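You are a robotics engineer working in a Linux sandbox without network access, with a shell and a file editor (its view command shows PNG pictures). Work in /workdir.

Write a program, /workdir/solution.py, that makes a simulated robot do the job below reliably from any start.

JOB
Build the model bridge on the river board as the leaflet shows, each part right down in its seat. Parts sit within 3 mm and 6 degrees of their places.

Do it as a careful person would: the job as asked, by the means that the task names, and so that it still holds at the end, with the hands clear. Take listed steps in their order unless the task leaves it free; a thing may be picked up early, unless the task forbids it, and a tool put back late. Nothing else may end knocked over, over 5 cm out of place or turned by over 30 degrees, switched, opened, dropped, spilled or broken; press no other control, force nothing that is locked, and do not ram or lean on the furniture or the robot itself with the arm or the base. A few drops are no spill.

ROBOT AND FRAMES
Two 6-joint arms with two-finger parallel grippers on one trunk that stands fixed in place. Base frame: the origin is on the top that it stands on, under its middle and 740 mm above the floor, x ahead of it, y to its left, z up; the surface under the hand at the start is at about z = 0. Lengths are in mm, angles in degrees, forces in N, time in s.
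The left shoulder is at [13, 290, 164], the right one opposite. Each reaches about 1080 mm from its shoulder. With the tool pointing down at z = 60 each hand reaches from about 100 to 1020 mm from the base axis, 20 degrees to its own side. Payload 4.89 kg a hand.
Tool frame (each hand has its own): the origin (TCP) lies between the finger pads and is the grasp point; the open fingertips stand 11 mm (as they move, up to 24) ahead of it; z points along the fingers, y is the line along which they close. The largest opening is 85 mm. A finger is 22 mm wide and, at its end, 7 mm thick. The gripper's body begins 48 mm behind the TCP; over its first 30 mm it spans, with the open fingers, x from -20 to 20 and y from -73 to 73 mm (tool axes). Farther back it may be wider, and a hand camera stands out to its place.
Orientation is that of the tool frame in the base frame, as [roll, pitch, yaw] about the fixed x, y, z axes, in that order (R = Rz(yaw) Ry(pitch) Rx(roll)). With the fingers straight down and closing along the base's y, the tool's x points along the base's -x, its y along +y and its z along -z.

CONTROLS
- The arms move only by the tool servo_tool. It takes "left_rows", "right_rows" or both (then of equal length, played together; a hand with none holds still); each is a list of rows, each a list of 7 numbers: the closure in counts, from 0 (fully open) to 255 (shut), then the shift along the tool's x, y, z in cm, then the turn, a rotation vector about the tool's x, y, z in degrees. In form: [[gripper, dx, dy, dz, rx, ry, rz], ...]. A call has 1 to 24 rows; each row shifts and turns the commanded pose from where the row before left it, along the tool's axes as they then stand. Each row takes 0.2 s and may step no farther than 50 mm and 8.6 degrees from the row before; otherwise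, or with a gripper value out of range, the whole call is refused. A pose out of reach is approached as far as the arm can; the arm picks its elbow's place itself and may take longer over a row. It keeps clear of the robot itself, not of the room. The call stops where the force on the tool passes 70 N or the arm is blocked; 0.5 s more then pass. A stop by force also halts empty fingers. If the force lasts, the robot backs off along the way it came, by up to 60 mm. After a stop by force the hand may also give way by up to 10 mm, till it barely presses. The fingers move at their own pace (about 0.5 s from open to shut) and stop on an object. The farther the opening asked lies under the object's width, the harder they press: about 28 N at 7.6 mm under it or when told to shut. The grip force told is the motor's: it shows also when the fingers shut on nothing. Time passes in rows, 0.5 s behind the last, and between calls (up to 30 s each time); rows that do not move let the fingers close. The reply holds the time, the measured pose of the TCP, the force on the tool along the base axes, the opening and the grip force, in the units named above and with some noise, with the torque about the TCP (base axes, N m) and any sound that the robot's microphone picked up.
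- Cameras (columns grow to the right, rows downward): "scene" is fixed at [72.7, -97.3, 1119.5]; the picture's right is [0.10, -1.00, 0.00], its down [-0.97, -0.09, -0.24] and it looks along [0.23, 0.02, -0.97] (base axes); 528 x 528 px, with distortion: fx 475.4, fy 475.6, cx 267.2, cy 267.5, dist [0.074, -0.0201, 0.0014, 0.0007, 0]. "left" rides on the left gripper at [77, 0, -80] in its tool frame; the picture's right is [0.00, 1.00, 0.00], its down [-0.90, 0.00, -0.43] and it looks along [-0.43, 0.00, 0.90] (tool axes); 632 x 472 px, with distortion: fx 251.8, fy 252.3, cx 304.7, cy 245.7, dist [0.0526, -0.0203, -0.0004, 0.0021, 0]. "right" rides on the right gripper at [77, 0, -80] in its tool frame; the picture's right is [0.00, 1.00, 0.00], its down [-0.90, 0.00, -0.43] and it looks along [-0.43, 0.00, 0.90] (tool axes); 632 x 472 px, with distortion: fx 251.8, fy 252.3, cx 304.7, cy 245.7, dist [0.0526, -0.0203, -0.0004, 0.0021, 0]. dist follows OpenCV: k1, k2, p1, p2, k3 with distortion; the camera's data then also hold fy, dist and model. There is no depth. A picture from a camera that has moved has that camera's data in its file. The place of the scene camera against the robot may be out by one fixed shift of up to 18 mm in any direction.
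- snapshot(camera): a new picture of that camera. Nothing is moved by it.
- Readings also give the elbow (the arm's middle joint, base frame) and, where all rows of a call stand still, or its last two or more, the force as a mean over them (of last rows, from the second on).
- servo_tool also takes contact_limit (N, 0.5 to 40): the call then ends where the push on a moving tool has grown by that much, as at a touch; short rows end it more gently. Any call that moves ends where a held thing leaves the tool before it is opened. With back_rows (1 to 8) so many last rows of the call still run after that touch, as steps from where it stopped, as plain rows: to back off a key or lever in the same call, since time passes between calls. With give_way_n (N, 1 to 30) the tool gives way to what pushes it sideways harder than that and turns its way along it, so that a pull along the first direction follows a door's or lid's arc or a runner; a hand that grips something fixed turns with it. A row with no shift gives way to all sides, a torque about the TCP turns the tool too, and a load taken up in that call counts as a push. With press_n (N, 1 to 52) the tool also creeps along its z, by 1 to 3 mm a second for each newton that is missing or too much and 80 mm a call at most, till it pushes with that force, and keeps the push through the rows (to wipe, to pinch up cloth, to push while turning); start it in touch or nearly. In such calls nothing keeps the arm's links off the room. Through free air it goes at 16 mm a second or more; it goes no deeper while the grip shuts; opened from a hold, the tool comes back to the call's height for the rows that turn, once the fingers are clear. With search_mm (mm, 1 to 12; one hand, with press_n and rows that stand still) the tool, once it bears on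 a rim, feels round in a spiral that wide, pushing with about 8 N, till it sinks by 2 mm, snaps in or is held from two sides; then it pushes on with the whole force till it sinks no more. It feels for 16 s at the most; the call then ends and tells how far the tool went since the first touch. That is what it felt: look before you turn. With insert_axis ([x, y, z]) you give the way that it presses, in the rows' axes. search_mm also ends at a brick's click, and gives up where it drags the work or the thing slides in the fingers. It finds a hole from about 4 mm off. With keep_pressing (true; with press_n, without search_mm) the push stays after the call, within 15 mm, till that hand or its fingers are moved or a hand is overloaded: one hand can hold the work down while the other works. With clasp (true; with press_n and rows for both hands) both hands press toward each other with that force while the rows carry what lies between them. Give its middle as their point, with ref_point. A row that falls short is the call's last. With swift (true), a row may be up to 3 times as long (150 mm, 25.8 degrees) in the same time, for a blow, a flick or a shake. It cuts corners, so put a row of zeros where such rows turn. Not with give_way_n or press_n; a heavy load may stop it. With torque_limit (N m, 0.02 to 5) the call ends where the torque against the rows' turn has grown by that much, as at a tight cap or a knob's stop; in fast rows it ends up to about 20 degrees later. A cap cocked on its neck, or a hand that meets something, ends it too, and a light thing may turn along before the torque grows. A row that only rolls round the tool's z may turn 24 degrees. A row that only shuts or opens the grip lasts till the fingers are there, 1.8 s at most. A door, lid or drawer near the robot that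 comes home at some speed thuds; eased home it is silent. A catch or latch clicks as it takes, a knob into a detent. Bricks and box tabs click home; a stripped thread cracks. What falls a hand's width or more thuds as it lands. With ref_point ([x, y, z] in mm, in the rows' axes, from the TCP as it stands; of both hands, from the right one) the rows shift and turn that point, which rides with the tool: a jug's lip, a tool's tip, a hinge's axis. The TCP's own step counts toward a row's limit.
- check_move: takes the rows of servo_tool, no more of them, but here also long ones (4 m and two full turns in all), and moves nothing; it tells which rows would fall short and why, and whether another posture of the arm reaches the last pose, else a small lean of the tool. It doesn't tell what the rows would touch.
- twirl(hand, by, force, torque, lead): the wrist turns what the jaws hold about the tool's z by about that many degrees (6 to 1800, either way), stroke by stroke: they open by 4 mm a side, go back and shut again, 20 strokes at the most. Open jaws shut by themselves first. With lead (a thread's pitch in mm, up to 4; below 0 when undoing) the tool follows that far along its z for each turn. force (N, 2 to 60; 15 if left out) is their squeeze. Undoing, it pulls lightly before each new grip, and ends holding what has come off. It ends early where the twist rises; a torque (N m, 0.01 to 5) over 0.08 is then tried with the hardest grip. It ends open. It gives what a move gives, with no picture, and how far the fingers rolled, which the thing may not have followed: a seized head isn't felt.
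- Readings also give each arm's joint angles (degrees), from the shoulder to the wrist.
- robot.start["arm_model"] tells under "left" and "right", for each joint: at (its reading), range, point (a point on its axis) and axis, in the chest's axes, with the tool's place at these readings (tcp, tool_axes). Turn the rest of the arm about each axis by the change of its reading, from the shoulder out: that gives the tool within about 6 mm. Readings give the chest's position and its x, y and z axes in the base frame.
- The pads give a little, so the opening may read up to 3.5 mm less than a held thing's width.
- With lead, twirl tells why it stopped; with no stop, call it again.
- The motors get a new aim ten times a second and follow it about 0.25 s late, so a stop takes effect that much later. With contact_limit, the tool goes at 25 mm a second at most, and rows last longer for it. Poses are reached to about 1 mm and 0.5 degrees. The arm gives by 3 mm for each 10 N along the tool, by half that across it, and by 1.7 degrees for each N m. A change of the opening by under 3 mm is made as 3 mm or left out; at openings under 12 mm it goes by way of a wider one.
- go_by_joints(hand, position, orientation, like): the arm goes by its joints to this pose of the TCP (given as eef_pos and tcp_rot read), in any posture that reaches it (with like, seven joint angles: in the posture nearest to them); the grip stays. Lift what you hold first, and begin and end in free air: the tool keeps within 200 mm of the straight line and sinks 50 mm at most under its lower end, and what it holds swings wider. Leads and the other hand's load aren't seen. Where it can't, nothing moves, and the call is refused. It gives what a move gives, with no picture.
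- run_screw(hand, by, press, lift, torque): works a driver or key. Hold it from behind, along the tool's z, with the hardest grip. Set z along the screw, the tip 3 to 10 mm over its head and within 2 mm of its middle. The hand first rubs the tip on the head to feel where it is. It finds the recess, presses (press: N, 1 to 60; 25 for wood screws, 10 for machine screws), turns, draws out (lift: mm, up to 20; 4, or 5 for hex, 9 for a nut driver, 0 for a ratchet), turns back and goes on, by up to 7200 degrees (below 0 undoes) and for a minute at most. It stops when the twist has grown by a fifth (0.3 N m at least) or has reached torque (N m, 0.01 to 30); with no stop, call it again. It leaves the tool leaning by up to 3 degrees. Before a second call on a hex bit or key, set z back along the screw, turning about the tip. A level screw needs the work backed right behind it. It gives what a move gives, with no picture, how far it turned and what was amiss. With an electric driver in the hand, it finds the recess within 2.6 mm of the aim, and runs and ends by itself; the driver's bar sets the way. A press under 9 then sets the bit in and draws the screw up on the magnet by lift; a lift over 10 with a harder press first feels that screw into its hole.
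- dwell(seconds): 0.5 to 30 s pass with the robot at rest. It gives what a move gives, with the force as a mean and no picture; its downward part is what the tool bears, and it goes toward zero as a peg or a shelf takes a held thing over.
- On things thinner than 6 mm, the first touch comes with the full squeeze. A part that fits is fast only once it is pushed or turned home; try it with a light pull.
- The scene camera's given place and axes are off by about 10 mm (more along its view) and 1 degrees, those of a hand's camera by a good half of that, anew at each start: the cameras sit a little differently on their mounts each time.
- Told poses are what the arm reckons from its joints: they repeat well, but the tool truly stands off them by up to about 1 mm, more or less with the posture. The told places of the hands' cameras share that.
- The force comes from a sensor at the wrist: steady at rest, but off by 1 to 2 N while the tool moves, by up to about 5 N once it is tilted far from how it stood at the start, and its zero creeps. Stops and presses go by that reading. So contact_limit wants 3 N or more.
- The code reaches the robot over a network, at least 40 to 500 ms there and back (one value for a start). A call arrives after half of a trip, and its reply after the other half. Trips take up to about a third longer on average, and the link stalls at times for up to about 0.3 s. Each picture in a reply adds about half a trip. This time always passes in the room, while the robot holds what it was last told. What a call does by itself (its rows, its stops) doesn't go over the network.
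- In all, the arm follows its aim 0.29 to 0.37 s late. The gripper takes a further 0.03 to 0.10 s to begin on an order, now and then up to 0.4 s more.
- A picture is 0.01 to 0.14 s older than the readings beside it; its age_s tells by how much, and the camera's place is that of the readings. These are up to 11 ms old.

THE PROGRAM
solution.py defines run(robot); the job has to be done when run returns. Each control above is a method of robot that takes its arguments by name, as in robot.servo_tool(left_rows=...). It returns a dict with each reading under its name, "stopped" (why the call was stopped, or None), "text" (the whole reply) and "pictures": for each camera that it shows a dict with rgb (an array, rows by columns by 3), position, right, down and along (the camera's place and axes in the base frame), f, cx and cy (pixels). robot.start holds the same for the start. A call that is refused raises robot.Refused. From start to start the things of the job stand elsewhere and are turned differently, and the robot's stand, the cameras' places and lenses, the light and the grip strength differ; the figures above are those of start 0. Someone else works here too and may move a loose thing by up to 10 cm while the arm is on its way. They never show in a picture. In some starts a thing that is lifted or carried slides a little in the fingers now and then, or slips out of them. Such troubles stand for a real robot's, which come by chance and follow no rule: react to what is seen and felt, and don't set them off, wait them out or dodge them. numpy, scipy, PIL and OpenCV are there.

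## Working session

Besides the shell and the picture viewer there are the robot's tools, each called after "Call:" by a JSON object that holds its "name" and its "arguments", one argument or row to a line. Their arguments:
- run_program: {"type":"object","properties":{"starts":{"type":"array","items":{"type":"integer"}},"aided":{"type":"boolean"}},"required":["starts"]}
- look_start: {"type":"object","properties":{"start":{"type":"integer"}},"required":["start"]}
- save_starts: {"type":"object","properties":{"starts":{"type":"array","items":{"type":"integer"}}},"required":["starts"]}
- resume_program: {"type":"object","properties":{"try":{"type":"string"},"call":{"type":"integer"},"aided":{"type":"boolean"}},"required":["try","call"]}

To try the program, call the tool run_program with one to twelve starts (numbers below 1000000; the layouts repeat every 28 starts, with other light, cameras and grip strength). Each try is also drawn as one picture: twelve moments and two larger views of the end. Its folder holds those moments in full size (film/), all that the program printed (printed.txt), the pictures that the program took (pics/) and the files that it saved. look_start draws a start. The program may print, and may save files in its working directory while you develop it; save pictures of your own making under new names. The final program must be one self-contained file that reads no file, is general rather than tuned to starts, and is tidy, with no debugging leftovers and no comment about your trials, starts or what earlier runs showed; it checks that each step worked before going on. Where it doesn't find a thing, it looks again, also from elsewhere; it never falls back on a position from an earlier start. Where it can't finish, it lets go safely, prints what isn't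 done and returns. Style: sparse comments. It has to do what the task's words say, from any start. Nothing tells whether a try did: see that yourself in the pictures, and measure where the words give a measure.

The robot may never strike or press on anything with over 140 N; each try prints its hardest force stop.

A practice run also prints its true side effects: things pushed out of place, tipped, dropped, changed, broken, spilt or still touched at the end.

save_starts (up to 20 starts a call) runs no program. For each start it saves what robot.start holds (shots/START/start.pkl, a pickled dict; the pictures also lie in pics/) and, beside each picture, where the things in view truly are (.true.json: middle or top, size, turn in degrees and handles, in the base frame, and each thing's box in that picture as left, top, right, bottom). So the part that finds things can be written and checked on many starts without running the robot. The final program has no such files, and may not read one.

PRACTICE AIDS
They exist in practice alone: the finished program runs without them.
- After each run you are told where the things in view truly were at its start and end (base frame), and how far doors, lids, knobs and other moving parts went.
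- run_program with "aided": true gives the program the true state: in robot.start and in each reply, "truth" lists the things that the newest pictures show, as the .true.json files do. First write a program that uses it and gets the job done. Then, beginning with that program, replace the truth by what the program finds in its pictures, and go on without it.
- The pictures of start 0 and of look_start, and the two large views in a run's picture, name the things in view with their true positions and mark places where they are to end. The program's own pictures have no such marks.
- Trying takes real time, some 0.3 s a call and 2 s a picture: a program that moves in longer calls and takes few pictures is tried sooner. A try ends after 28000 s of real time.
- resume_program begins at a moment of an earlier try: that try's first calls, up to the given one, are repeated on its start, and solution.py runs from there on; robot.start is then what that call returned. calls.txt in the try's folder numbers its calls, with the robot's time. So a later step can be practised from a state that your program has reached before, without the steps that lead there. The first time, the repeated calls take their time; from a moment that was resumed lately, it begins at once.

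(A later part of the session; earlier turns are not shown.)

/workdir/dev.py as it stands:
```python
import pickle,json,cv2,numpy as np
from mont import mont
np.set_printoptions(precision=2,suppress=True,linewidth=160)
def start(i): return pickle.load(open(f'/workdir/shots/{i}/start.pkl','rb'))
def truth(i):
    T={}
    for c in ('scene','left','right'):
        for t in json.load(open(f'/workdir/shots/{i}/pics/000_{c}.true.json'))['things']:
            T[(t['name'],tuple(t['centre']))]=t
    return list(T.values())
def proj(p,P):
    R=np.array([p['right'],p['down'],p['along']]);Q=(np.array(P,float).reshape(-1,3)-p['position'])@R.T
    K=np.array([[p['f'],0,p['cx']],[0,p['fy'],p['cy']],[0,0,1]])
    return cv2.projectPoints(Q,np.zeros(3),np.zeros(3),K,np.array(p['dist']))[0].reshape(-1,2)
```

```bash
cd /workdir && cat src/c_kit.py src/d_vision.py
```

```text
# ---------------------------------------------------------------- the kit

def block(xs, ys, zs, colour):
    return Solid(box_points(xs, ys, zs), colour)


def plate(outline, half, colour):
    """An outline in the x-z plane, with a thickness along y."""
    return Solid([(x, y, z) for x, z in outline for y in (-half, half)], colour)


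def patch(xs, ys, z, colour, layer=1):
    """Colour printed on a level face."""
    return block(xs, ys, (z - 0.3, z + 0.02 * layer), colour)


def disc(radius, z, sides=12):
    angles = np.arange(sides) * 2 * np.pi / sides
    return np.c_[radius * np.cos(angles), radius * np.sin(angles), np.full(sides, z)]


class Shape:
    """A kind of thing: its solids as seen, its bodies as bumped into, and samples along its edges."""

    def __init__(self, name, solids, bodies=None, period=180, samples=None):
        self.name, self.solids, self.period = name, solids, period
        self.hull = Solid(np.vstack([s.points for s in solids]))
        self.bodies = bodies or [self.hull]
        self.size = np.ptp(self.hull.points, axis=0)
        self.middle = (self.hull.points.max(0) + self.hull.points.min(0)) / 2
        self.points, self.tangents, self.weights = samples or edge_samples(solids, np.clip(self.size.max() / 45, 1.5, 6.0))

    def cloud(self):
        return np.vstack([surface_points(s.points, 6.0) for s in self.bodies])


def moved(solids, T):
    return [s.moved(T) for s in solids]


def joined(name, members, period=180):
    """One shape out of several (shape, pose) pairs."""
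    samples = zip(*((apply(T, s.points), s.tangents @ T[:3, :3].T, s.weights) for s, T in members))
    return Shape(name, [b for s, T in members for b in moved(s.solids, T)], [b for s, T in members for b in moved(s.bodies, T)],
                 period, [np.concatenate(column) for column in samples])


def edge_samples(solids, step):
    """Points, directions and weights along the edges; of two that run close together the upper, later one counts."""
    samples, taken = [], np.zeros((0, 2, 3))
    for solid in (s for s in reversed(solids) if s.colour != "any"):
        for a, b in sorted(solid.edges(), key=lambda ends: -ends[0][2] - ends[1][2]):
            length = np.linalg.norm(b - a)
            if length > 2.2:
                n, inset = max(3, int(length / step)), min(1.5 / length, 0.3)
                points = a + (b - a) * np.linspace(inset, 1 - inset, n)[:, None]
                beside = taken[np.abs(unit(taken[:, 1] - taken[:, 0]) @ (b - a)) > 0.99 * length]
                gaps = segment_gap(points[:, None], points[:, None], beside[:, 0], beside[:, 1])
                samples += [(p, (b - a) / length, (6 / n) ** 0.5) for p in points[(gaps > 1.15).all(1)]]
                taken = np.r_[taken, [(a, b)]]
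    return map(np.array, zip(*samples))


def board_shape():
    outline = [(sx * x, sy * y) for x, y in ((225, 47), (222.7, 52.7), (217, 55)) for sx in (1, -1) for sy in (1, -1)]
    solids = [Solid([(x, y, z) for x, y in outline for z in zs], colour)
              for zs, colour in (((0, 19.9), "wood"), ((19.7, 20), "green"))]
    solids.append(patch((-55, 55), (-55.01, 55.01), 20, "blue"))
    for s in (1, -1):
        solids += [patch((s * 54, s * 71), (-55.02, 55.02), 20, "any", 2),
                   patch((s * 75.7, s * 100.3), (-28.3, 28.3), 20, "wood"),
                   patch((s * 104.6, s * 215.2), (-22.3, 22.3), 20, "wood")]
    return Shape("board", solids)


def pier_shape():
    body = Solid(np.r_[box_points((-11.95, 11.95), (-27.9, 27.9), (1, 33.9)), box_points((-11, 11), (-27, 27), (0,))], "stone")
    peg = Solid(np.r_[disc(4, 33.8), disc(4, 42.5), disc(2.2, 46)], "wood", True)
    return Shape("pier", [body, peg], [body, peg])


def deck_shape():
    solids = [block((-103, 103), (-29, 29), (0, 13.9), "wood"), patch((-103.01, 103.01), (-29.01, 29.01), 14, "road", 0)]
    solids += [patch((-84.3, 84.3), (y - 3.3, y + 3.3), 14, "wood") for y in (-22, 22)]
    solids += [patch((x - 7, x + 7), (-1.2, 1.2), 14, "white") for x in range(-56, 57, 28)]
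    return Shape("deck", solids)


def truss_shape():
    pieces = [[(-82.8, 0), (82.8, 0), (84, 1.2), (84, 14), (82.1, 18), (-82.1, 18), (-84, 14), (-84, 1.2)],
              [(-64.2, 55), (64.2, 55), (58.9, 66), (-58.9, 66)]]
    for s in (1, -1):
        pieces += [[(s * x, z) for x, z in outline] for outline in (
            [(84, 14), (58.9, 66), (49.5, 66), (74.5, 14)],
            [(5.3, 65), (5.3, 70.5), (6.8, 72), (35.2, 72), (36.7, 70.5), (36.7, 65)],
            [(47.3, 65), (47.3, 70.5), (48.8, 72), (56, 72), (59.38, 65)])]
    solids = [plate(outline, 3, "red") for outline in pieces]
    return Shape("truss", solids + [plate([(-73, 18), (73, 18), (55, 55), (-55, 55)], 2.9, "any")])


def beam_shape():
    pieces = [[(-31, 7), (31, 7), (31, 20), (-31, 20)],
              [(-17.2, 0), (17.2, 0), (18.7, 1.5), (18.7, 8), (-18.7, 8), (-18.7, 1.5)]]
    pieces += [[(s * x, z) for x, z in ((26.8, 0), (31, 0), (31, 8), (25.3, 8), (25.3, 1.5))] for s in (1, -1)]
    return Shape("beam", [plate(outline, 5, "yellow").moved(pose(yaw=90)) for outline in pieces])


def ramp_shape():
    slope = pose(z=28, pitch=-np.degrees(np.arctan2(40, 110)))
    solids = [plate([(-55, 0), (55, 0), (55, 48), (-55, 8)], 22, "wood"), patch((-57.5, 57.5), (-21, 21), 0, "road").moved(slope)]
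    solids += [patch((x - 7, x + 7), (-1.2, 1.2), 0, "white", 2).moved(slope) for x in (-42, -14, 14, 42)]
    return Shape("ramp", solids, period=360)


BOARD, PIER, DECK, TRUSS, BEAM, RAMP = board_shape(), pier_shape(), deck_shape(), truss_shape(), beam_shape(), ramp_shape()
HOLDER = Shape("holder", [block((-55, 55), (-38, 38), (0, 26), "wood")])
HOLDER_SLOTS = [pose(0, y, 12) for y in (22, -22)]
RACK = joined("rack", [(HOLDER, pose())] + [(TRUSS, T) for T in HOLDER_SLOTS])
LEAFLET = Shape("leaflet", [plate([(-96, 0), (-94, 0), (58, 264), (56, 265)], 210, "paper"), block((-94, 96), (-210, 210), (0, 1), "paper")],
                [plate([(-98, 0), (97, 0), (70, 267), (54, 267)], 212, "any")], 360)

# The leaflet's steps: shape, seat in the board's frame, depth of the fit.
STEPS = ([(PIER, pose(x, 0, 14), 6) for x in (88, -88)],
         [(DECK, pose(0, 0, 48), 12)],
         [(TRUSS, pose(0, y, 54), 8) for y in (22, -22)],
         [(BEAM, pose(x, 0, 113), 13) for x in (0, 42, -42)],
         [(RAMP, pose(160, 0, 14, 180), 6), (RAMP, pose(-160, 0, 14), 6)])
# ---------------------------------------------------------------- seeing

# Log colour ratios (red to green, both to blue), measured from the table's.
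CHROMA = {"table": (0.0, 0.0), "stone": (-0.01, 0.07), "road": (-0.10, -0.15), "paper": (-0.06, -0.07),
          "white": (-0.06, -0.05), "wood": (0.11, 0.30), "green": (-0.43, 0.26), "blue": (-0.45, -0.55),
          "red": (0.85, 0.45), "yellow": (0.16, 1.10), "any": (0.0, 0.0)}
# Where each colour's pixels lie: across and along the drift of the light's colour, and in brightness.
WINDOWS = {"table": ((-0.035, -0.02, 0.03, 0.05), (-0.1, -0.06, 0.09, 0.14)),
           "stone": ((-0.12, -0.09, -0.038, -0.018), (-0.04, 0.0, 0.18, 0.26)),
           "road": ((-0.07, -0.04, 0.03, 0.06), (-0.35, -0.25, -0.1, -0.05), (-2.0, -1.5, 0.25, 0.45)),
           "paper": ((-0.09, -0.06, -0.012, 0.005), (-0.2, -0.14, -0.02, 0.02), (-0.1, 0.15, 3, 4)),
           "wood": ((-0.22, -0.16, -0.03, 0.01), (0.13, 0.2, 0.5, 0.62)),
           "green": ((-0.9, -0.75, -0.42, -0.28), (0.0, 0.12, 0.4, 0.52)),
           "blue": ((-0.35, -0.25, 0.02, 0.08), (-1.2, -0.9, -0.3, -0.15)),
           "red": ((0.3, 0.45, 1.2, 1.5), (0.1, 0.25, 0.9, 1.2)),
           "yellow": ((-1.5, -1.2, -0.3, -0.18), (0.48, 0.65, 2.2, 2.6))}
COLOURS = list(CHROMA)
CHROMAS = np.array(list(CHROMA.values()))
VIVID = [COLOURS.index(c) for c in ("road", "green", "blue", "red", "yellow")]


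def sample(image, uv):
    flat = uv.reshape(-1, 2).astype(np.float32)
    rows = np.resize(flat, (len(flat) // 1024 + 1, 1024, 2))
    values = cv2.remap(image, rows, None, cv2.INTER_LINEAR, borderMode=cv2.BORDER_CONSTANT)
    return values.reshape(-1, *image.shape[2:])[:len(flat)].reshape(uv.shape[:-1] + image.shape[2:])


def cast(eye, rays, solids):
    """For each ray the depth, colour, face normal and index of the first solid that it meets."""
    depth, colour = np.full(len(rays), np.inf), np.zeros(len(rays), int)
    normal, index = np.zeros((len(rays), 3)), np.full(len(rays), -1)
    ways = unit(rays)
    for i, solid in enumerate(solids):
        middle = solid.points.mean(0) - eye
        spare = middle @ middle - ((solid.points - middle - eye) ** 2).sum(1).max()
        near = np.flatnonzero(ways @ middle > (np.sqrt(spare) if spare > 0 else -np.inf))
        if len(near):
            t, face = solid.meet(eye, rays[near])
            first = t < depth[near]
            hit = near[first]
            depth[hit], colour[hit], index[hit] = t[first], COLOURS.index(solid.colour), i
            normal[hit] = UP if solid.round else solid.planes[face[first], :3]
    return depth, colour, normal, index


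def told_place(picture):
    T = np.eye(4)
    T[:3, :3] = Rotation.from_matrix(np.column_stack([picture[k] for k in ("right", "down", "along")])).as_matrix()
    T[:3, 3] = picture["position"]
    return T


class Camera:
    """A pinhole at a pose, with the parts of the picture that the robot leaves free."""

    def __init__(self, picture, T):
        self.focal, self.centre = np.array([picture["f"], picture["fy"]]), np.array([picture["cx"], picture["cy"]])
        self.size, self.T = np.array(picture["rgb"].shape[1::-1]), T

    def project(self, points):
        local = (points - self.T[:3, 3]) @ self.T[:3, :3]
        return local[..., :2] / np.maximum(local[..., 2:], 5.0) * self.focal + self.centre, local[..., 2]

    def rays(self, uv):
        return np.c_[(uv - self.centre) / self.focal, np.ones(len(uv))] @ self.T[:3, :3].T

    def on_level(self, uv, z):
        rays = self.rays(uv)
        return self.T[:3, 3] + rays * ((z - self.T[2, 3]) / np.minimum(rays[:, 2], -0.05))[:, None]

    def cover(self, mask, points, value):
        depth = self.project(points)[1] - 8
        front, back = points[depth > 0], points[depth <= 0]
        if len(front):
            share = depth[depth > 0, None] / (depth[depth > 0, None] - depth[depth <= 0])
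            cut = front[:, None] + share[..., None] * (back - front[:, None])
            uv = self.project(np.r_[front, cut.reshape(-1, 3)])[0]
            cv2.fillConvexPoly(mask, cv2.convexHull(uv.round().astype(np.int32)), value)


class View(Camera):
    """One picture, straightened and prepared for finding colours and edges."""

    def __init__(self, picture, told, mount, grey, gripper, links):
        super().__init__(picture, told @ mount)
        self.told = told
        K = np.array([[self.focal[0], 0, self.centre[0]], [0, self.focal[1], self.centre[1]], [0, 0, 1]])
        maps = cv2.initUndistortRectifyMap(K, np.array(picture["dist"], float), None, K, tuple(self.size), cv2.CV_32FC1)
        self.rgb = cv2.remap(picture["rgb"], *maps, cv2.INTER_CUBIC, borderMode=cv2.BORDER_REPLICATE)
        free = cv2.remap(np.ones(self.rgb.shape[:2], np.uint8), *maps, cv2.INTER_NEAREST)
        ball = unit(box_points((-1, 0, 1), (-1, 0, 1), (-1, 0, 1)))
        for a, b, radius in links:
            self.cover(free, np.vstack([a + (b - a) * t + (radius + 4) * ball for t in (0, 0.25, 0.5, 0.75, 1)]), 0)
        self.room = cv2.erode(free, np.ones((5, 5)), borderValue=0).astype(np.float32)
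        for solid in gripper:
            self.cover(free, solid.points, 0)
        self.free = cv2.erode(free, np.ones((13, 13)), borderValue=1) * self.room
        self.gripper = gripper

        sharp = cv2.GaussianBlur(self.rgb.astype(np.float32), (0, 0), 0.6)
        self.scale = cv2.GaussianBlur(sharp.mean(2), (0, 0), 3.0) + 25
        self.slopes = [cv2.Sobel(sharp, cv2.CV_32F, i, 1 - i, scale=1 / 8) for i in (1, 0)]
        logs = np.log(cv2.GaussianBlur(sharp, (0, 0), 0.8) + 4)
        chroma = np.dstack([logs[..., 0] - logs[..., 1], logs[..., :2].mean(2) - logs[..., 2]])
        self.light = logs.mean(2)
        usable = (self.free > 0) & (self.light > 4.0) & (self.light < 5.45)
        values, self.grey = chroma[usable][::7], np.array(grey, np.float32)
        for width in (0.09, 0.06, 0.04, 0.04):
            alike = np.abs(values - self.grey).max(1) < width
            if alike.sum() > 0.2 * len(values) > 0:
                self.grey = np.median(values[alike], 0)
        self.chroma = chroma - self.grey
        self.light -= np.median(self.light[usable][::7][alike]) if alike.any() else 4.8

    def likeness(self):
        """For each colour, how much each pixel looks like it."""
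        a, b = cv2.split(cv2.GaussianBlur(self.chroma, (0, 0), 0.7))
        maps = np.zeros((len(COLOURS), *a.shape), np.float16)
        for name, windows in WINDOWS.items():
            shares = [np.interp(v, w, (0, 1, 1, 0)) for v, w in zip((a - 0.65 * b, b, self.light), windows)]
            maps[COLOURS.index(name)] = np.min(shares, 0)
        return maps


class Edges:
    """The bits of a shape's edges that ought to show in a view, and what the picture holds across each."""

    def __init__(self, view, shape, T, others, reach, held=False):
        points = apply(T, shape.points)
        uv, depth = view.project(points)
        along = view.project(points + shape.tangents @ T[:3, :3].T)[0] - uv
        normal = unit(along)[:, ::-1] * [1, -1]
        keep = (depth > 25) & (np.linalg.norm(along, axis=1) * depth > 0.3 * view.focal[0])
        keep = np.flatnonzero(keep & (sample(view.room if held else view.free, uv) > 0.99))
        uv, depth, normal = uv[keep], depth[keep], normal[keep]
        solids = [s.moved(T) for s in shape.solids] + others + (view.gripper if held else [])
        rays = view.rays(np.vstack([uv - 1.4 * normal, uv, uv + 1.4 * normal]))
        met, colour, face, index = (v.reshape(3, len(uv), *v.shape[1:]) for v in cast(view.T[:3, 3], rays, solids))
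        own = (index >= 0) & (index < len(shape.solids))
        shown = (met[1] > depth - 0.8) & (own[0] | own[2]) & ~(~own & (met < depth - 1.5)).any(0)
        shown &= ~(own & (colour == COLOURS.index("any")))[::2].any(0)
        crease = (colour[0] == colour[2]) & own[0] & own[2]
        shown &= ~crease | (dot(face[0], face[2]) < 0.8)
        keep, uv, depth, normal = keep[shown], uv[shown], depth[shown], normal[shown]
        self.uv, self.normal, self.count, self.keep = uv, normal, len(uv), keep
        self.weight = shape.weights[keep] * np.where(crease[shown], 0.6, 1.0) * np.where(points[keep, 2] < 3, 0.4, 1.0)
        self.outward = (own[0] * 1.0 - own[2])[shown]

        pull = np.c_[normal * view.focal, -dot(normal, uv - view.centre)] / depth[:, None] @ view.T[:3, :3].T @ T[:3, :3]
        self.jacobian = np.c_[pull, np.radians(np.cross(shape.points[keep], pull))]
        self.reach = reach
        across = uv[:, None] + np.arange(-reach - 2, reach + 3)[:, None] * normal[:, None]
        (gx, gy), (nx, ny) = (sample(g, across) for g in view.slopes), normal.T[:, :, None, None]
        steep, sideways = gx * nx + gy * ny, gx * ny - gy * nx
        colour, own = colour[::2, shown], own[::2, shown]
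        contrast = CHROMAS[colour[1]] - CHROMAS[colour[0]]
        size = np.linalg.norm(contrast, axis=1)[:, None]

        # Next to a strong colour, a mix of the channels that is blind to the other side ignores its shading too.
        a, b = (CHROMAS[colour] + view.grey).transpose(2, 0, 1)
        tints = unit(np.exp(np.stack([a / 2, -a / 2, -b], -1)))
        vivid = (own & np.isin(colour, VIVID)).astype(float)
        sign = (vivid[1] - vivid[0])[:, None] * (size > 0.35)
        mix = sign * (np.where(sign > 0, tints[1], tints[0]) - dot(*tints)[:, None] * np.where(sign > 0, tints[0], tints[1]))
        slope, sideways = (np.where(sign != 0, dot(g, unit(mix)[:, None]), np.sqrt((g * g).mean(-1))) for g in (steep, sideways))
        rounded = (colour == COLOURS.index("stone")).all(0)
        slope[rounded] = 1.4 * ndimage.gaussian_filter1d(slope[rounded], 1.3)
        faint = np.where(sign != 0, 0.012 + 0.04 * np.linalg.norm(mix, axis=1)[:, None], 0.016)
        strength = (np.maximum(slope - 0.7 * np.abs(sideways), 0) / (sample(view.scale, across) + 1e-3))[:, 2:-2] ** 2
        chroma = sample(view.chroma, across)
        share = dot(chroma[:, 4:] - chroma[:, :-4], contrast[:, None]) / (size ** 2 + 1e-9)
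        doubt = np.clip(1 - size / 0.25, 0.05, 1)
        before, middle, after = slope[:, 1:-3], slope[:, 2:-2], slope[:, 3:-1]
        peak = (middle > before) & (middle >= after) & (sample(view.room, across)[:, 2:-2] > 0.99)
        self.response = peak * strength / (strength + faint ** 2) * (doubt + (1 - doubt) * np.clip(share / 0.35, 0, 1))
        offset = 0.5 * (before - after) / np.minimum(before - 2 * middle + after, -1e-6)
        self.place = np.arange(-reach, reach + 1) + np.clip(offset, -0.5, 0.5)

    def votes(self, changes, blur):
        """How well the picture bears out each of these small changes of the pose."""
        table = cv2.GaussianBlur(self.response * self.weight[:, None], (2 * int(3 * blur) + 1, 1), blur) * blur * 2.5
        table = np.pad(np.minimum(table, 1), ((0, 0), (1, 1))).astype(np.float32)
        at = np.clip((changes @ self.jacobian.T + self.reach + 1.5).astype(int), 0, 2 * self.reach + 2)
        return table[np.arange(self.count), at].sum(1)

    def matches(self, change, width):
        expected = self.jacobian @ change[:6] + self.outward * change[6]
        score = self.response * np.exp(-0.5 * ((self.place - expected[:, None]) / width) ** 2)
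        best = np.arange(self.count), score.argmax(1)
        return self.place[best], score[best] * self.weight


class Fit:
    """A shape's pose, drawn onto the edges in some views.

    spread: how far the guess may be off along and about the shape's axes; search: how far to scan for it."""

    def __init__(self, views, shape, guess, spread, others=(), search=(0, 0, 0, 0, 0, 0), held=False):
        self.T, self.shape, others = guess, shape, list(others)
        search = np.array(search, float)
        for span in (search, search / 3) if search.any() else ():
            edges = [Edges(v, shape, self.T, others, 24, held) for v in views]
            jacobian = np.vstack([e.jacobian for e in edges])
            if len(jacobian) < 12:
                break
            pixels = span * np.sqrt((jacobian ** 2).mean(0))
            blur = max(1.0, pixels.max() / 9)
            steps = [np.linspace(-s, s, 2 * int(np.ceil(p / blur)) + 1) for s, p in zip(span, pixels)]
            changes = np.stack(np.meshgrid(*steps), -1).reshape(-1, 6).astype(np.float32)
            votes = sum(e.votes(changes, blur) for e in edges if e.count)
            self.T = self.T @ twist(changes[(votes * (1 - 0.03 * ((changes / (search + 1e-9)) ** 2).sum(1))).argmax()])
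        # A seventh unknown lets the whole outline seem a little fatter or thinner than it is.
        prior = np.diag(1 / np.r_[spread, 0.25] ** 2)
        for widths in ((2.0, 1.5, 1.2, 1.0), (1.2, 0.9, 0.7, 0.7)):
            self.edges = [Edges(v, shape, self.T, others, 5, held) for v in views]
            jacobian, change = np.vstack([np.c_[e.jacobian, e.outward] for e in self.edges]), np.zeros(7)
            for width in widths:
                place, weight = map(np.concatenate, zip(*(e.matches(change, width) for e in self.edges)))
                trust = weight / (0.3 ** 2 * max(1.0, weight.sum() / 40))
                normal = jacobian.T * trust @ jacobian + prior
                change = np.linalg.solve(normal, jacobian.T * trust @ place - prior @ np.r_[untwist(inv(guess) @ self.T), 0])
            self.T = self.T @ twist(change)
        self.count = len(jacobian)
        self.support = weight.sum() / max(sum(e.weight.sum() for e in self.edges), 8)
        self.covariance = np.linalg.inv(normal)[:6, :6]
        self.doubt = np.sqrt(np.diag(self.covariance))


class Template:
    """A shape as spots of colour within a ring that is free of its main colour, from any side."""

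    def __init__(self, shape):
        self.shape, self.aspects = shape, {}
        self.stride = float(np.clip(shape.size[:2].min() / 4, 4, 20))
        spots, colours, area = self.spots(UP)
        shares = np.bincount(colours, minlength=len(COLOURS)) / len(colours)
        self.main = int(np.argmax(shares * np.where(np.array(COLOURS) == "wood", 0.1, 1)))
        self.level, self.area = spots[colours == self.main, 2].mean(), area * shares[self.main]
        self.painted = np.vstack([s.points for s in shape.solids if s.colour == COLOURS[self.main]])

    def spots(self, toward):
        across = np.linalg.svd(toward[None])[2][1:]
        flat = self.shape.hull.points @ across.T
        lattice = np.arange(300)[:, None] * [0.7549, 0.5698] % 1
        eye = 1e5 * toward
        rays = ((flat.min(0) + lattice * np.ptp(flat, axis=0)) @ across - eye) / 1e5
        depth, colour, _, index = cast(eye, rays, self.shape.solids)
        shown = (index >= 0) & np.isin(colour, [COLOURS.index(c) for c in WINDOWS])
        return eye + rays[shown] * depth[shown, None], colour[shown], shown.mean() * np.ptp(flat, axis=0).prod()

    def aspect(self, toward):
        key = round(np.degrees(np.arctan2(toward[1], toward[0])) / 20), round(np.degrees(np.arccos(unit(toward)[2])) / 12)
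        if key not in self.aspects:
            toward = pose(yaw=20 * key[0], pitch=12 * key[1])[:3, 2]
            spots, colours, _ = self.spots(toward)
            ways = disc(1, 0, 24)[:, :2] @ np.linalg.svd(toward[None])[2][1:]
            corners = (self.painted[(ways @ self.painted.T).argmax(1)] + self.stride * ways)[np.r_[:24, 0]]
            run = np.r_[0, np.linalg.norm(np.diff(corners, axis=0), axis=1).cumsum()]
            ring = np.column_stack([np.interp(np.linspace(0, run[-1], 40, endpoint=False), run, c) for c in corners.T])
            self.aspects[key] = np.r_[np.resize(spots, (80, 3)), ring], np.r_[np.resize(colours, 80), np.full(40, self.main)]
        return self.aspects[key]

    def scores(self, views, places, yaws):
        """For each heading and place: how well the colours agree, and what share of the spots is in sight."""
        places, agreement, seen = np.array(places), 0, 0
        for view in views:
            toward = view.T[:3, 3] - places.mean(0) - self.level * UP
            turns = [pose(yaw=yaw)[:3, :3] for yaw in yaws]
            points, colours = zip(*(self.aspect(toward @ R) for R in turns))
            points = np.array(points) @ np.transpose(turns, (0, 2, 1))
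            uv = view.project(points[:, None] + places[:, None])[0]
            u, v = (np.clip(uv[..., i] + 0.5, 0, view.size[i] - 1).astype(int) for i in (0, 1))
            free = view.free[v, u]
            alike = view.likeness[np.array(colours)[:, None], v, u] * free
            agreement += alike[..., :80].mean(-1) - alike[..., 80:].mean(-1)
            seen += free[..., :80].mean(-1)
        return agreement / np.maximum(seen, 0.6), seen

    def agreement(self, views, T):
        return [float(v[0, 0]) for v in self.scores(views, [T[:3, 3]], [heading(T)])]

    def seeds(self, view, unexplained, level):
        """Places of the patches of its main colour that are near enough and of a likely size."""
        mask = ((view.likeness[self.main] > 0.5) & unexplained).astype(np.uint8)
        mask = cv2.morphologyEx(mask, cv2.MORPH_OPEN, np.ones((3, 3)))
        labels = cv2.connectedComponents(cv2.dilate(mask, np.ones((5, 5))))[1]
        found = []
        for i, box in enumerate(ndimage.find_objects(labels), 1):
            v, u = np.nonzero((labels[box] == i) & (mask[box] > 0))
            points = view.on_level(np.c_[u + box[1].start, v + box[0].start], level + self.level)
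            area = (view.project(points)[1] ** 3).sum() / view.focal.prod() / max(view.T[2, 3] - level - self.level, 30)
            middle = np.median(points, 0)
            near = np.linalg.norm(middle - view.T[:3, 3]) < 500 + self.shape.size.max()
            if area > 0.15 * self.area and len(u) > 25 and near:
                found.append((abs(np.log(area / self.area)), middle))
        return [middle for _, middle in sorted(found, key=lambda f: f[0])[:6]]

    def guesses(self, views, seed, level, yaws=None):
        """The few likeliest poses round a seed."""
        turn = float(np.clip(1200 / self.shape.size[:2].max(), 5, 15))
        yaws = np.arange(0, self.shape.period, turn) if yaws is None else yaws

        def scan(middle, reach, stride, yaws):
            steps = stride * np.arange(-int(reach / stride), int(reach / stride) + 1)
            places = box_points(middle[0] + steps, middle[1] + steps, (level,))
            return places, self.scores(views, places, yaws)[0]

        places, score = scan(seed, 0.45 * self.shape.size.max(), 1.5 * self.stride, yaws)
        found, least = [], max(0.3, 0.75 * score.max())
        while len(found) < 3 and score.max() > least:
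            i, j = np.unravel_index(score.argmax(), score.shape)
            alike = np.abs(wrap(yaws - yaws[i], self.shape.period)) < 25
            score[alike[:, None] & (np.linalg.norm(places - places[j], axis=1) < 2.4 * self.stride)] = 0
            finer = yaws[i] + np.arange(-3, 4) * turn / 2
            near, fine = scan(places[j], 1.5 * self.stride, self.stride / 2, finer)
            i, j = np.unravel_index(fine.argmax(), fine.shape)
            found.append(pose(*near[j], finer[i]))
        return found

    def find(self, views, seed, level=0.0, spread=(1, 0.3), yaws=None):
        """The best fit round a seed, if the edges and the colours bear it out."""
        search = (self.stride, self.stride, 3 * (spread[0] > 3) * spread[0] / 2, 0, 0, np.clip(900 / self.shape.size.max(), 3, 12))
        fits = [Fit(views, self.shape, T, (10, 10, spread[0], spread[1], spread[1], 8), search=search)
                for T in self.guesses(views, seed, level, yaws)]
        for fit in fits:
            fit.colour, fit.seen = self.agreement(views, fit.T)
        return max(fits, key=lambda fit: fit.support + 0.5 * fit.colour, default=None)


template = functools.cache(Template)


def calibrate(sightings, board):
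    """The mounts of the cameras and the place of the board that best explain its fits in views from many sides."""
    cameras = sorted({camera for camera, _, _ in sightings})
    terms = []
    for camera, view, fit in sightings:
        lever = inv(fit.T) @ view.T
        sway = np.column_stack([untwist(lever @ twist(v) @ inv(lever)) for v in np.diag([0.35] * 3 + [0.04] * 3)])
        spread = fit.covariance + sway @ sway.T
        terms.append((6 * cameras.index(camera) + 3, view.told, inv(lever), np.linalg.inv(np.linalg.cholesky(spread))))

    def errors(x):
        place = board @ pose(x[0], x[1], 0, x[2])
        misses = [w @ untwist(inv(told @ twist(x[i:i + 6]) @ seen) @ place) for i, told, seen, w in terms]
        return np.concatenate(misses + [(x[3:].reshape(-1, 6) / [5, 5, 5, 0.6, 0.6, 0.6]).ravel()])

    x = least_squares(errors, np.zeros(3 + 6 * len(cameras)), loss="soft_l1", f_scale=2.0).x
    return {c: twist(x[3 + 6 * i:9 + 6 * i]) for i, c in enumerate(cameras)}, board @ pose(x[0], x[1], 0, x[2])
```

```bash
cd /workdir && cat src/e_motion.py src/f_plan.py t_proto.py load.py vdev.py
```

```text
# ---------------------------------------------------------------- moving

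class Setback(Exception):
    """A step did not work out; the caller may look again and try otherwise."""


def rest_poses(hand):
    poses = []
    for angle, span, z in itertools.product((10, -15, 35, -40, 60, 90, 120), (400, 300), (380, 500)):
        a = -SIDE[hand] * angle
        poses.append(tool(*(SHOULDER[hand] + apply(pose(yaw=a), [span, 0, 0]))[:2], z, a))
    return [T for T, slack in zip(poses, Posture(hand, poses).slack()) if slack > 10]


class Arms:
    """Plays paths on the arms and keeps track of the commanded poses."""

    def __init__(self, robot, obstacles):
        self.robot, self.reading, self.obstacles = robot, robot.start, obstacles
        self.aim = {h: self.measured(h) for h in HANDS}
        self.doubt = {h: np.full(6, 0.3) for h in HANDS}
        self.counts = {h: 0 for h in HANDS}
        self.load = {h: np.zeros((0, 3)) for h in HANDS}
        self.rests = {h: rest_poses(h) for h in HANDS}
        self.rest_postures = {h: Posture(h, self.rests[h]) for h in HANDS}

    def measured(self, hand):
        return pose(*self.reading[hand + "_eef_pos"], *self.reading[hand + "_tcp_rot"][::-1])

    def gap(self, hand):
        return self.reading[hand + "_finger_gap"]

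    def force(self, hand):
        return np.array(self.reading.get(hand + "_mean force") or self.reading[hand + "_wrist_force"], float)

    def rows(self, hand, poses):
        steps = [untwist(inv(a) @ b) * [0.1, 0.1, 0.1, 1, 1, 1] for a, b in zip([self.aim[hand]] + poses, poses)]
        return [[self.counts[hand], *map(float, step)] for step in steps]

    def play(self, hand, poses=(), still=0, **options):
        """Runs through the poses; gives the reason of a stop, or None."""
        poses = list(poses)
        poses += [poses[-1] if poses else self.aim[hand]] * still
        for i in range(0, len(poses), 24):
            chunk = poses[i:i + 24]
            self.reading = self.robot.servo_tool(**{hand + "_rows": self.rows(hand, chunk)}, **options)
            stop = self.reading["stopped"]
            error = untwist(inv(chunk[-1]) @ self.measured(hand))
            if stop or "press_n" in options or np.abs(error).max() > 6:
                self.aim[hand], self.doubt[hand] = self.measured(hand), np.ones(6)
                if stop or "press_n" not in options:
                    return stop or "fell short"
            else:
                self.aim[hand] = chunk[-1]
        if still and not options:
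            self.settle_aim(hand)
        return None

    def settle_aim(self, hand):
        """Each resting pose scatters about the commanded one, so their running mean tells where that lies."""
        gain = self.doubt[hand] / (self.doubt[hand] + 1)
        self.aim[hand] = self.aim[hand] @ twist(gain * untwist(inv(self.aim[hand]) @ self.measured(hand)))
        self.doubt[hand] = gain + 0.05

    def line(self, hand, goal, step=30.0, still=0, **options):
        return self.play(hand, between(self.aim[hand], goal, step), still, **options)

    def set_opening(self, hand, gap):
        self.counts[hand] = int(np.clip(round(255 - 3 * gap), 0, 255))

    def reachable(self, hand, poses):
        spaced = [poses[i] for i in np.unique(np.linspace(0, len(poses) - 1, 25).round().astype(int)[1:])]
        try:
            return "fall short" not in self.robot.check_move(**{hand + "_rows": self.rows(hand, spaced)})["text"]
        except self.robot.Refused:
            return False

    def routes(self, hand, start, goal):
        """Ways that rise, cross over and come down again, clear of the room and of the arm itself."""
        solids = self.obstacles()
        cloud = np.r_[hand_cloud(round(85 - self.counts[hand] / 3, -1) + 5)[::5], self.load[hand]]
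        low = [apply(T, cloud)[:, 2].min() - T[2, 3] for T in (start, goal)]
        for level, detour, arc in itertools.product((120, 160, 220, 300), (None, 400, 520, 330), (False, True)):
            A, B = (raised(T, max(0.0, level - z - T[2, 3])) for T, z in zip((start, goal), low))
            stops = [A, B]
            if detour:
                half = sweep(hand, A, B, True)
                middle = half[(len(half) - 1) // 2].copy()
                middle[:2, 3] = SHOULDER[hand][:2] + detour * unit(middle[:2, 3] - SHOULDER[hand][:2])
                stops.insert(1, middle)
            across = [T for a, b in zip(stops, stops[1:]) for T in sweep(hand, a, b, arc)]
            path = (between(start, A, 40) if A[2, 3] > start[2, 3] else []) + across
            path += between(B, goal, 35) if B[2, 3] > goal[2, 3] else []
            posture = Posture(hand, path)
            needed = min(0.0, Posture(hand, start).slack()[0] - 1)
            if posture.slack().min() < needed or np.abs(np.diff(posture.roll)).max(initial=0) > 90:
                continue
            if clearance([A] + across, cloud, solids) > 14 and link_clearance(posture, solids) > 15:
                yield path, posture

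    def rests_clear_of(self, hand, posture):
        return [T for i, T in enumerate(self.rests[hand]) if posture.slack_to(self.rest_postures[hand], i) > 0]

    def make_way(self, hand, posture):
        """Takes this arm to a resting pose that is clear of the other arm's coming postures."""
        if posture.slack_to(Posture(hand, self.aim[hand])) > 0:
            return True
        for T in self.rests_clear_of(hand, posture)[:6]:
            if self.travel(hand, T, polite=True):
                return True
        return False

    def travel(self, hand, goal, then=(), polite=False):
        """Goes to the goal through free air; the poses in then, which are to follow, have to be open as well."""
        other, then = OTHER[hand], list(then)
        for disturb in (False,) if polite else (False, True):
            for path, _ in itertools.islice(self.routes(hand, self.aim[hand], goal), 8):
                posture = Posture(hand, path + then)
                if posture.slack_to(Posture(other, self.aim[other])) <= 0:
                    if not (disturb and self.make_way(other, posture)):
                        continue
                if self.reachable(hand, path + then):
                    stop = self.play(hand, path, still=2)
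                    if stop:
                        raise Setback(f"the {hand} hand was stopped on its way: {stop}")
                    return True
        return False
# ---------------------------------------------------------------- choosing grips

# For each shape: heading of the hand, width, height of the fingertips, places along the pads, cost.
HOLDS = {PIER: [(90, 24, 12, (0,), 0), (0, 56, 12, (0,), 2)],
         DECK: [(0, 58, 2.5, (0, 20, -20, 40, -40), 0)],
         TRUSS: [(0, 6, 44, (0, 21, -21, 40, -40), 0)],
         BEAM: [(90, 10, 4, (0,), 0)],
         RAMP: [(0, 44, 11.5, (14, 26, 38), 0)]}


class Grip:
    """A way to hold a shape: the tool's pose in the shape's frame, and the width between the pads."""

    def __init__(self, T, width, cost):
        self.T, self.width, self.cost = T, width, cost


@functools.cache
def grips(shape):
    found = []
    for yaw, width, low, places, cost in HOLDS[shape]:
        for place, flip, tilt in itertools.product(places, (0, 180), (0, 10, -10, 20, -20, 30, -30, 40, -40)):
            z = low + 10 * np.cos(np.radians(tilt)) + 11 * abs(np.sin(np.radians(tilt)))
            T = pose(yaw=yaw) @ tool(place, 0, z, flip, tilt) @ pose(z=10 - fingertip(width))
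            if clearance(T, hand_cloud(width + 6), shape.bodies) > 2:
                found.append(Grip(T, width, cost + (tilt / 14) ** 2 + (abs(place - places[0]) / 18) ** 1.5))
    return found


def stances(hand, poses, rise=60.0):
    """For each pose, whether the arm can stand there and come down to it."""
    poses = np.array(poses)
    slack = [Posture(hand, poses + np.outer([0, 0, dz, 0], [0, 0, 0, 1])).slack() for dz in (-2.0, rise / 2, rise, 110.0)]
    return np.min(slack, 0)


def descent_room(hand, T, gap, solids):
    poses = [raised(T, dz) for dz in (0, 10, 25, 45, 70)]
    if link_clearance(Posture(hand, poses[:1]), solids) < 16:
        return -99.0
    return clearance(poses, hand_cloud(gap), solids)
import pickle
NAMES={'river board':BOARD,'bridge pier':PIER,'road deck':DECK,'bridge truss':TRUSS,'cross beam':BEAM,'road ramp':RAMP,'truss holder':HOLDER,'leaflet':LEAFLET}
def tpose(t): return pose(*t['centre'][:2],t['foot_top_z'][0],t['yaw']+(90 if t['name']=='leaflet' else 0))
def run(robot):
    np.set_printoptions(precision=1,suppress=True)
    tr=robot.start['truth']; b=[t for t in tr if t['name']=='river board'][0]
    th=[[NAMES[t['name']],tpose(t),'loose'] for t in tr if t['name'] in NAMES and not (t['name']=='leaflet' and abs(t['centre'][1]-b['centre'][1])>400)]
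    oth=[Solid(apply(pose(*t['centre'],t['yaw']),box_points(*[(-s/2,s/2) for s in t['size']]))) for t in tr if t['name'] not in NAMES]
    B=tpose(b)
    def sol(skip=None): return [s.moved(t[1]) for t in th if t is not skip and t[2]!='held' for s in t[0].bodies]+oth
    A=Arms(robot,sol); log=[]
    def snap(h,tag,**kw):
        s=robot.snapshot(camera=h); log.append((h,{k:v for k,v in A.reading.items() if k!='truth'},s,tag,kw)); pickle.dump(log,open('log.pkl','wb')); return s
    for h in HANDS:
        if A.aim[h][2,3]<330: A.line(h,raised(A.aim[h],330-A.aim[h][2,3]))
    for step in STEPS:
        for shape,seat,depth in step:
            G=grips(shape); opts=[]
            for h in HANDS:
                for sym in range(0,360,shape.period):
                    S=B@seat@pose(yaw=sym); sl=stances(h,[S@g.T for g in G])
                    for t in th:
                        if t[0] is shape and t[2]=='loose':
                            sp=stances(h,[t[1]@g.T for g in G])
                            opts+=[(g.cost+np.linalg.norm(t[1][:2,3]-SHOULDER[h][:2])/1000,h,S,t,g) for j,g in enumerate(G) if sl[j]>2 and sp[j]>2]
            opts.sort(key=lambda o:o[0])
            for c,h,S,t,g in opts:
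                if descent_room(h,S@g.T,g.width+8,sol())>1.5 and descent_room(h,t[1]@g.T,min(85,g.width+20),sol(t))>1.5: break
            else: print('no plan',shape.name); continue
            P=t[1]@g.T; A.set_opening(h,min(85,g.width+20))
            if not A.travel(h,raised(P,60)): print('no way'); continue
            s=snap(h,'hover',shape=shape.name,T=t[1])
            near=[tpose(u) for u in s['truth'] if NAMES.get(u['name']) is shape]
            N=min(near,key=lambda T:np.linalg.norm(T[:3,3]-t[1][:3,3]))
            if np.abs(N-t[1]).max()>2:
                print('moved',t[1][:3,3],N[:3,3]); t[1]=N; P=N@g.T; A.line(h,raised(P,60))
            A.line(h,raised(P,25))
            stop=A.line(h,P,still=2,contact_limit=8)
            A.counts[h]=255; A.play(h,still=2)
            print(shape.name,h,f'{c:.1f}','stop',stop,'gap',A.gap(h),'F',A.force(h),'t',A.reading['t'])
            t[2]='held'; A.load[h]=apply(inv(g.T),shape.cloud[::4])
            stop=A.line(h,raised(P,40),step=15,still=2)
            snap(h,'lifted',shape=shape.name,G=g.T,T=t[1])
            Q=S@g.T
            try: ok=A.travel(h,raised(Q,depth+12))
            except Setback as e: print(e,A.reading['text'][:300]); return
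            snap(h,'above',shape=shape.name,G=g.T,T=S)
            print('  above',ok,stop,'gap',A.gap(h),'F',A.force(h))
            stop=A.line(h,raised(Q,-3),step=4,contact_limit=5)
            print('  down',stop and stop[:40],untwist(inv(Q)@A.measured(h)),A.force(h))
            A.play(h,still=5,press_n=12)
            print('  press',untwist(inv(Q)@A.measured(h)),A.force(h),A.reading['stopped'])
            if A.measured(h)[2,3]-Q[2,3]>1.5:
                A.play(h,still=2,press_n=12,search_mm=4,insert_axis=list(map(float,-Q[2,:3])))
                print('  search',untwist(inv(Q)@A.measured(h)),A.force(h),A.reading['text'][:260].replace('\n',' '))
            snap(h,'pressed',shape=shape.name,G=g.T,T=S)
            A.set_opening(h,g.width+8); A.play(h,still=2); A.load[h]=np.zeros((0,3)); t[1]=S; t[2]='seated'
            A.line(h,raised(A.aim[h],60),step=20,still=2)
            s=snap(h,'after',shape=shape.name,T=S)
            N=min([u for u in s['truth'] if NAMES.get(u['name']) is shape],key=lambda u:np.linalg.norm(tpose(u)[:3,3]-S[:3,3]))
            print('  truth',untwist(inv(S)@tpose(N)),N['tilt'],'t',A.reading['t'])
    for h in HANDS: A.line(h,raised(A.aim[h],100))
import glob
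for f in sorted(glob.glob('/workdir/src/*.py')): exec(compile(open(f).read(),f,'exec'))
from dev import *
NAMES={'river board':BOARD,'bridge pier':PIER,'road deck':DECK,'bridge truss':TRUSS,'cross beam':BEAM,'road ramp':RAMP,'truss holder':HOLDER,'leaflet':LEAFLET}
def tpose(t): return pose(*t['centre'][:2],t['foot_top_z'][0],t['yaw']+(90 if t['name']=='leaflet' else 0))
exec(open('/workdir/load.py').read())
import time
def toolpose(r,h): return pose(*r[h+'_eef_pos'],*r[h+'_tcp_rot'][::-1])
N=np.eye(4); c_,s_=np.cos(np.radians(25.5)),np.sin(np.radians(25.5))
N[:3]=np.array([[0,1,0],[-c_,0,-s_],[-s_,0,c_],[77,0,-80]]).T
SH={s.name:s for s in NAMES.values()}
def mkview(h,r,s,mount=np.eye(4),grey=(0.12,0.16)):
    T=toolpose(r,h); grip=[Solid(apply(T,p)) for p in gripper_pieces(r[h+'_finger_gap'])]
    links=list(zip(*MAST))
    for k in HANDS:
        P=Posture(k,toolpose(r,k)); n=7 if k==h else 11
        links+=list(zip(P.a[0,:n],P.b[0,:n],LINK_RADII))[: (5 if k==h else 11)]
    v=View(s['pictures'][h],T@N,mount,grey,grip,links); v.tool=T; return v
def draw(v,fits,z=2,crop=False,mask=True):
    im=cv2.cvtColor(v.rgb,cv2.COLOR_RGB2BGR).astype(np.float32)
    im=np.clip(im*1.25,0,255)
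    if mask: im[...,0]+=60*(1-v.free)
    im=cv2.resize(np.clip(im,0,255).astype(np.uint8),None,fx=z,fy=z,interpolation=cv2.INTER_CUBIC)
    al=[]
    for f in fits:
        e=Edges(v,f.shape,f.T,getattr(f,'others',[]),5,getattr(f,'held',False)); pl,w=e.matches(np.zeros(7),0.7)
        for p,q in zip(e.uv,w/e.weight):
            c=(0,255,0) if q>0.5 else (0,255,255) if q>0.2 else (255,0,255)
            cv2.circle(im,tuple(np.round(((p+0.5)*z-0.5)*8).astype(int)),8,c,-1,cv2.LINE_AA,3)
        al.append(e.uv)
    if crop and sum(map(len,al)):
        al=np.vstack(al)*z; a=np.maximum(al.min(0)-30,0).astype(int); b=(al.max(0)+30).astype(int); im=im[a[1]:b[1],a[0]:b[0]]
    return im
def calib(i,L,verbose=False):
    b=[t for t in truth(i) if t['name']=='river board'][0]; B=tpose(b); S=[]
    for h,r,s in [l[:3] for l in L]:
        v=mkview(h,r,s)
        f=Fit([v],BOARD,B,(10,10,10,1,1,3),search=(12,12,0,0,0,2))
        f=Fit([v],BOARD,f.T,(10,10,10,1,1,3),search=(4,4,14,0,0,0))
        f=Fit([v],BOARD,f.T,(20,20,20,3,3,3),search=(4,4,4,0,0,0))
        if f.support>0.6 and f.count>190: S.append((h,v,f))
    M,B2=calibrate(S,B)
    if verbose:
        for h,v,f in S: print(h,f.count,f'{f.support:.2f}',untwist(inv(B2)@v.told@M[h]@inv(v.T)@f.T))
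        print({h:untwist(M[h]) for h in M},untwist(inv(B)@B2))
    return M,B2
```

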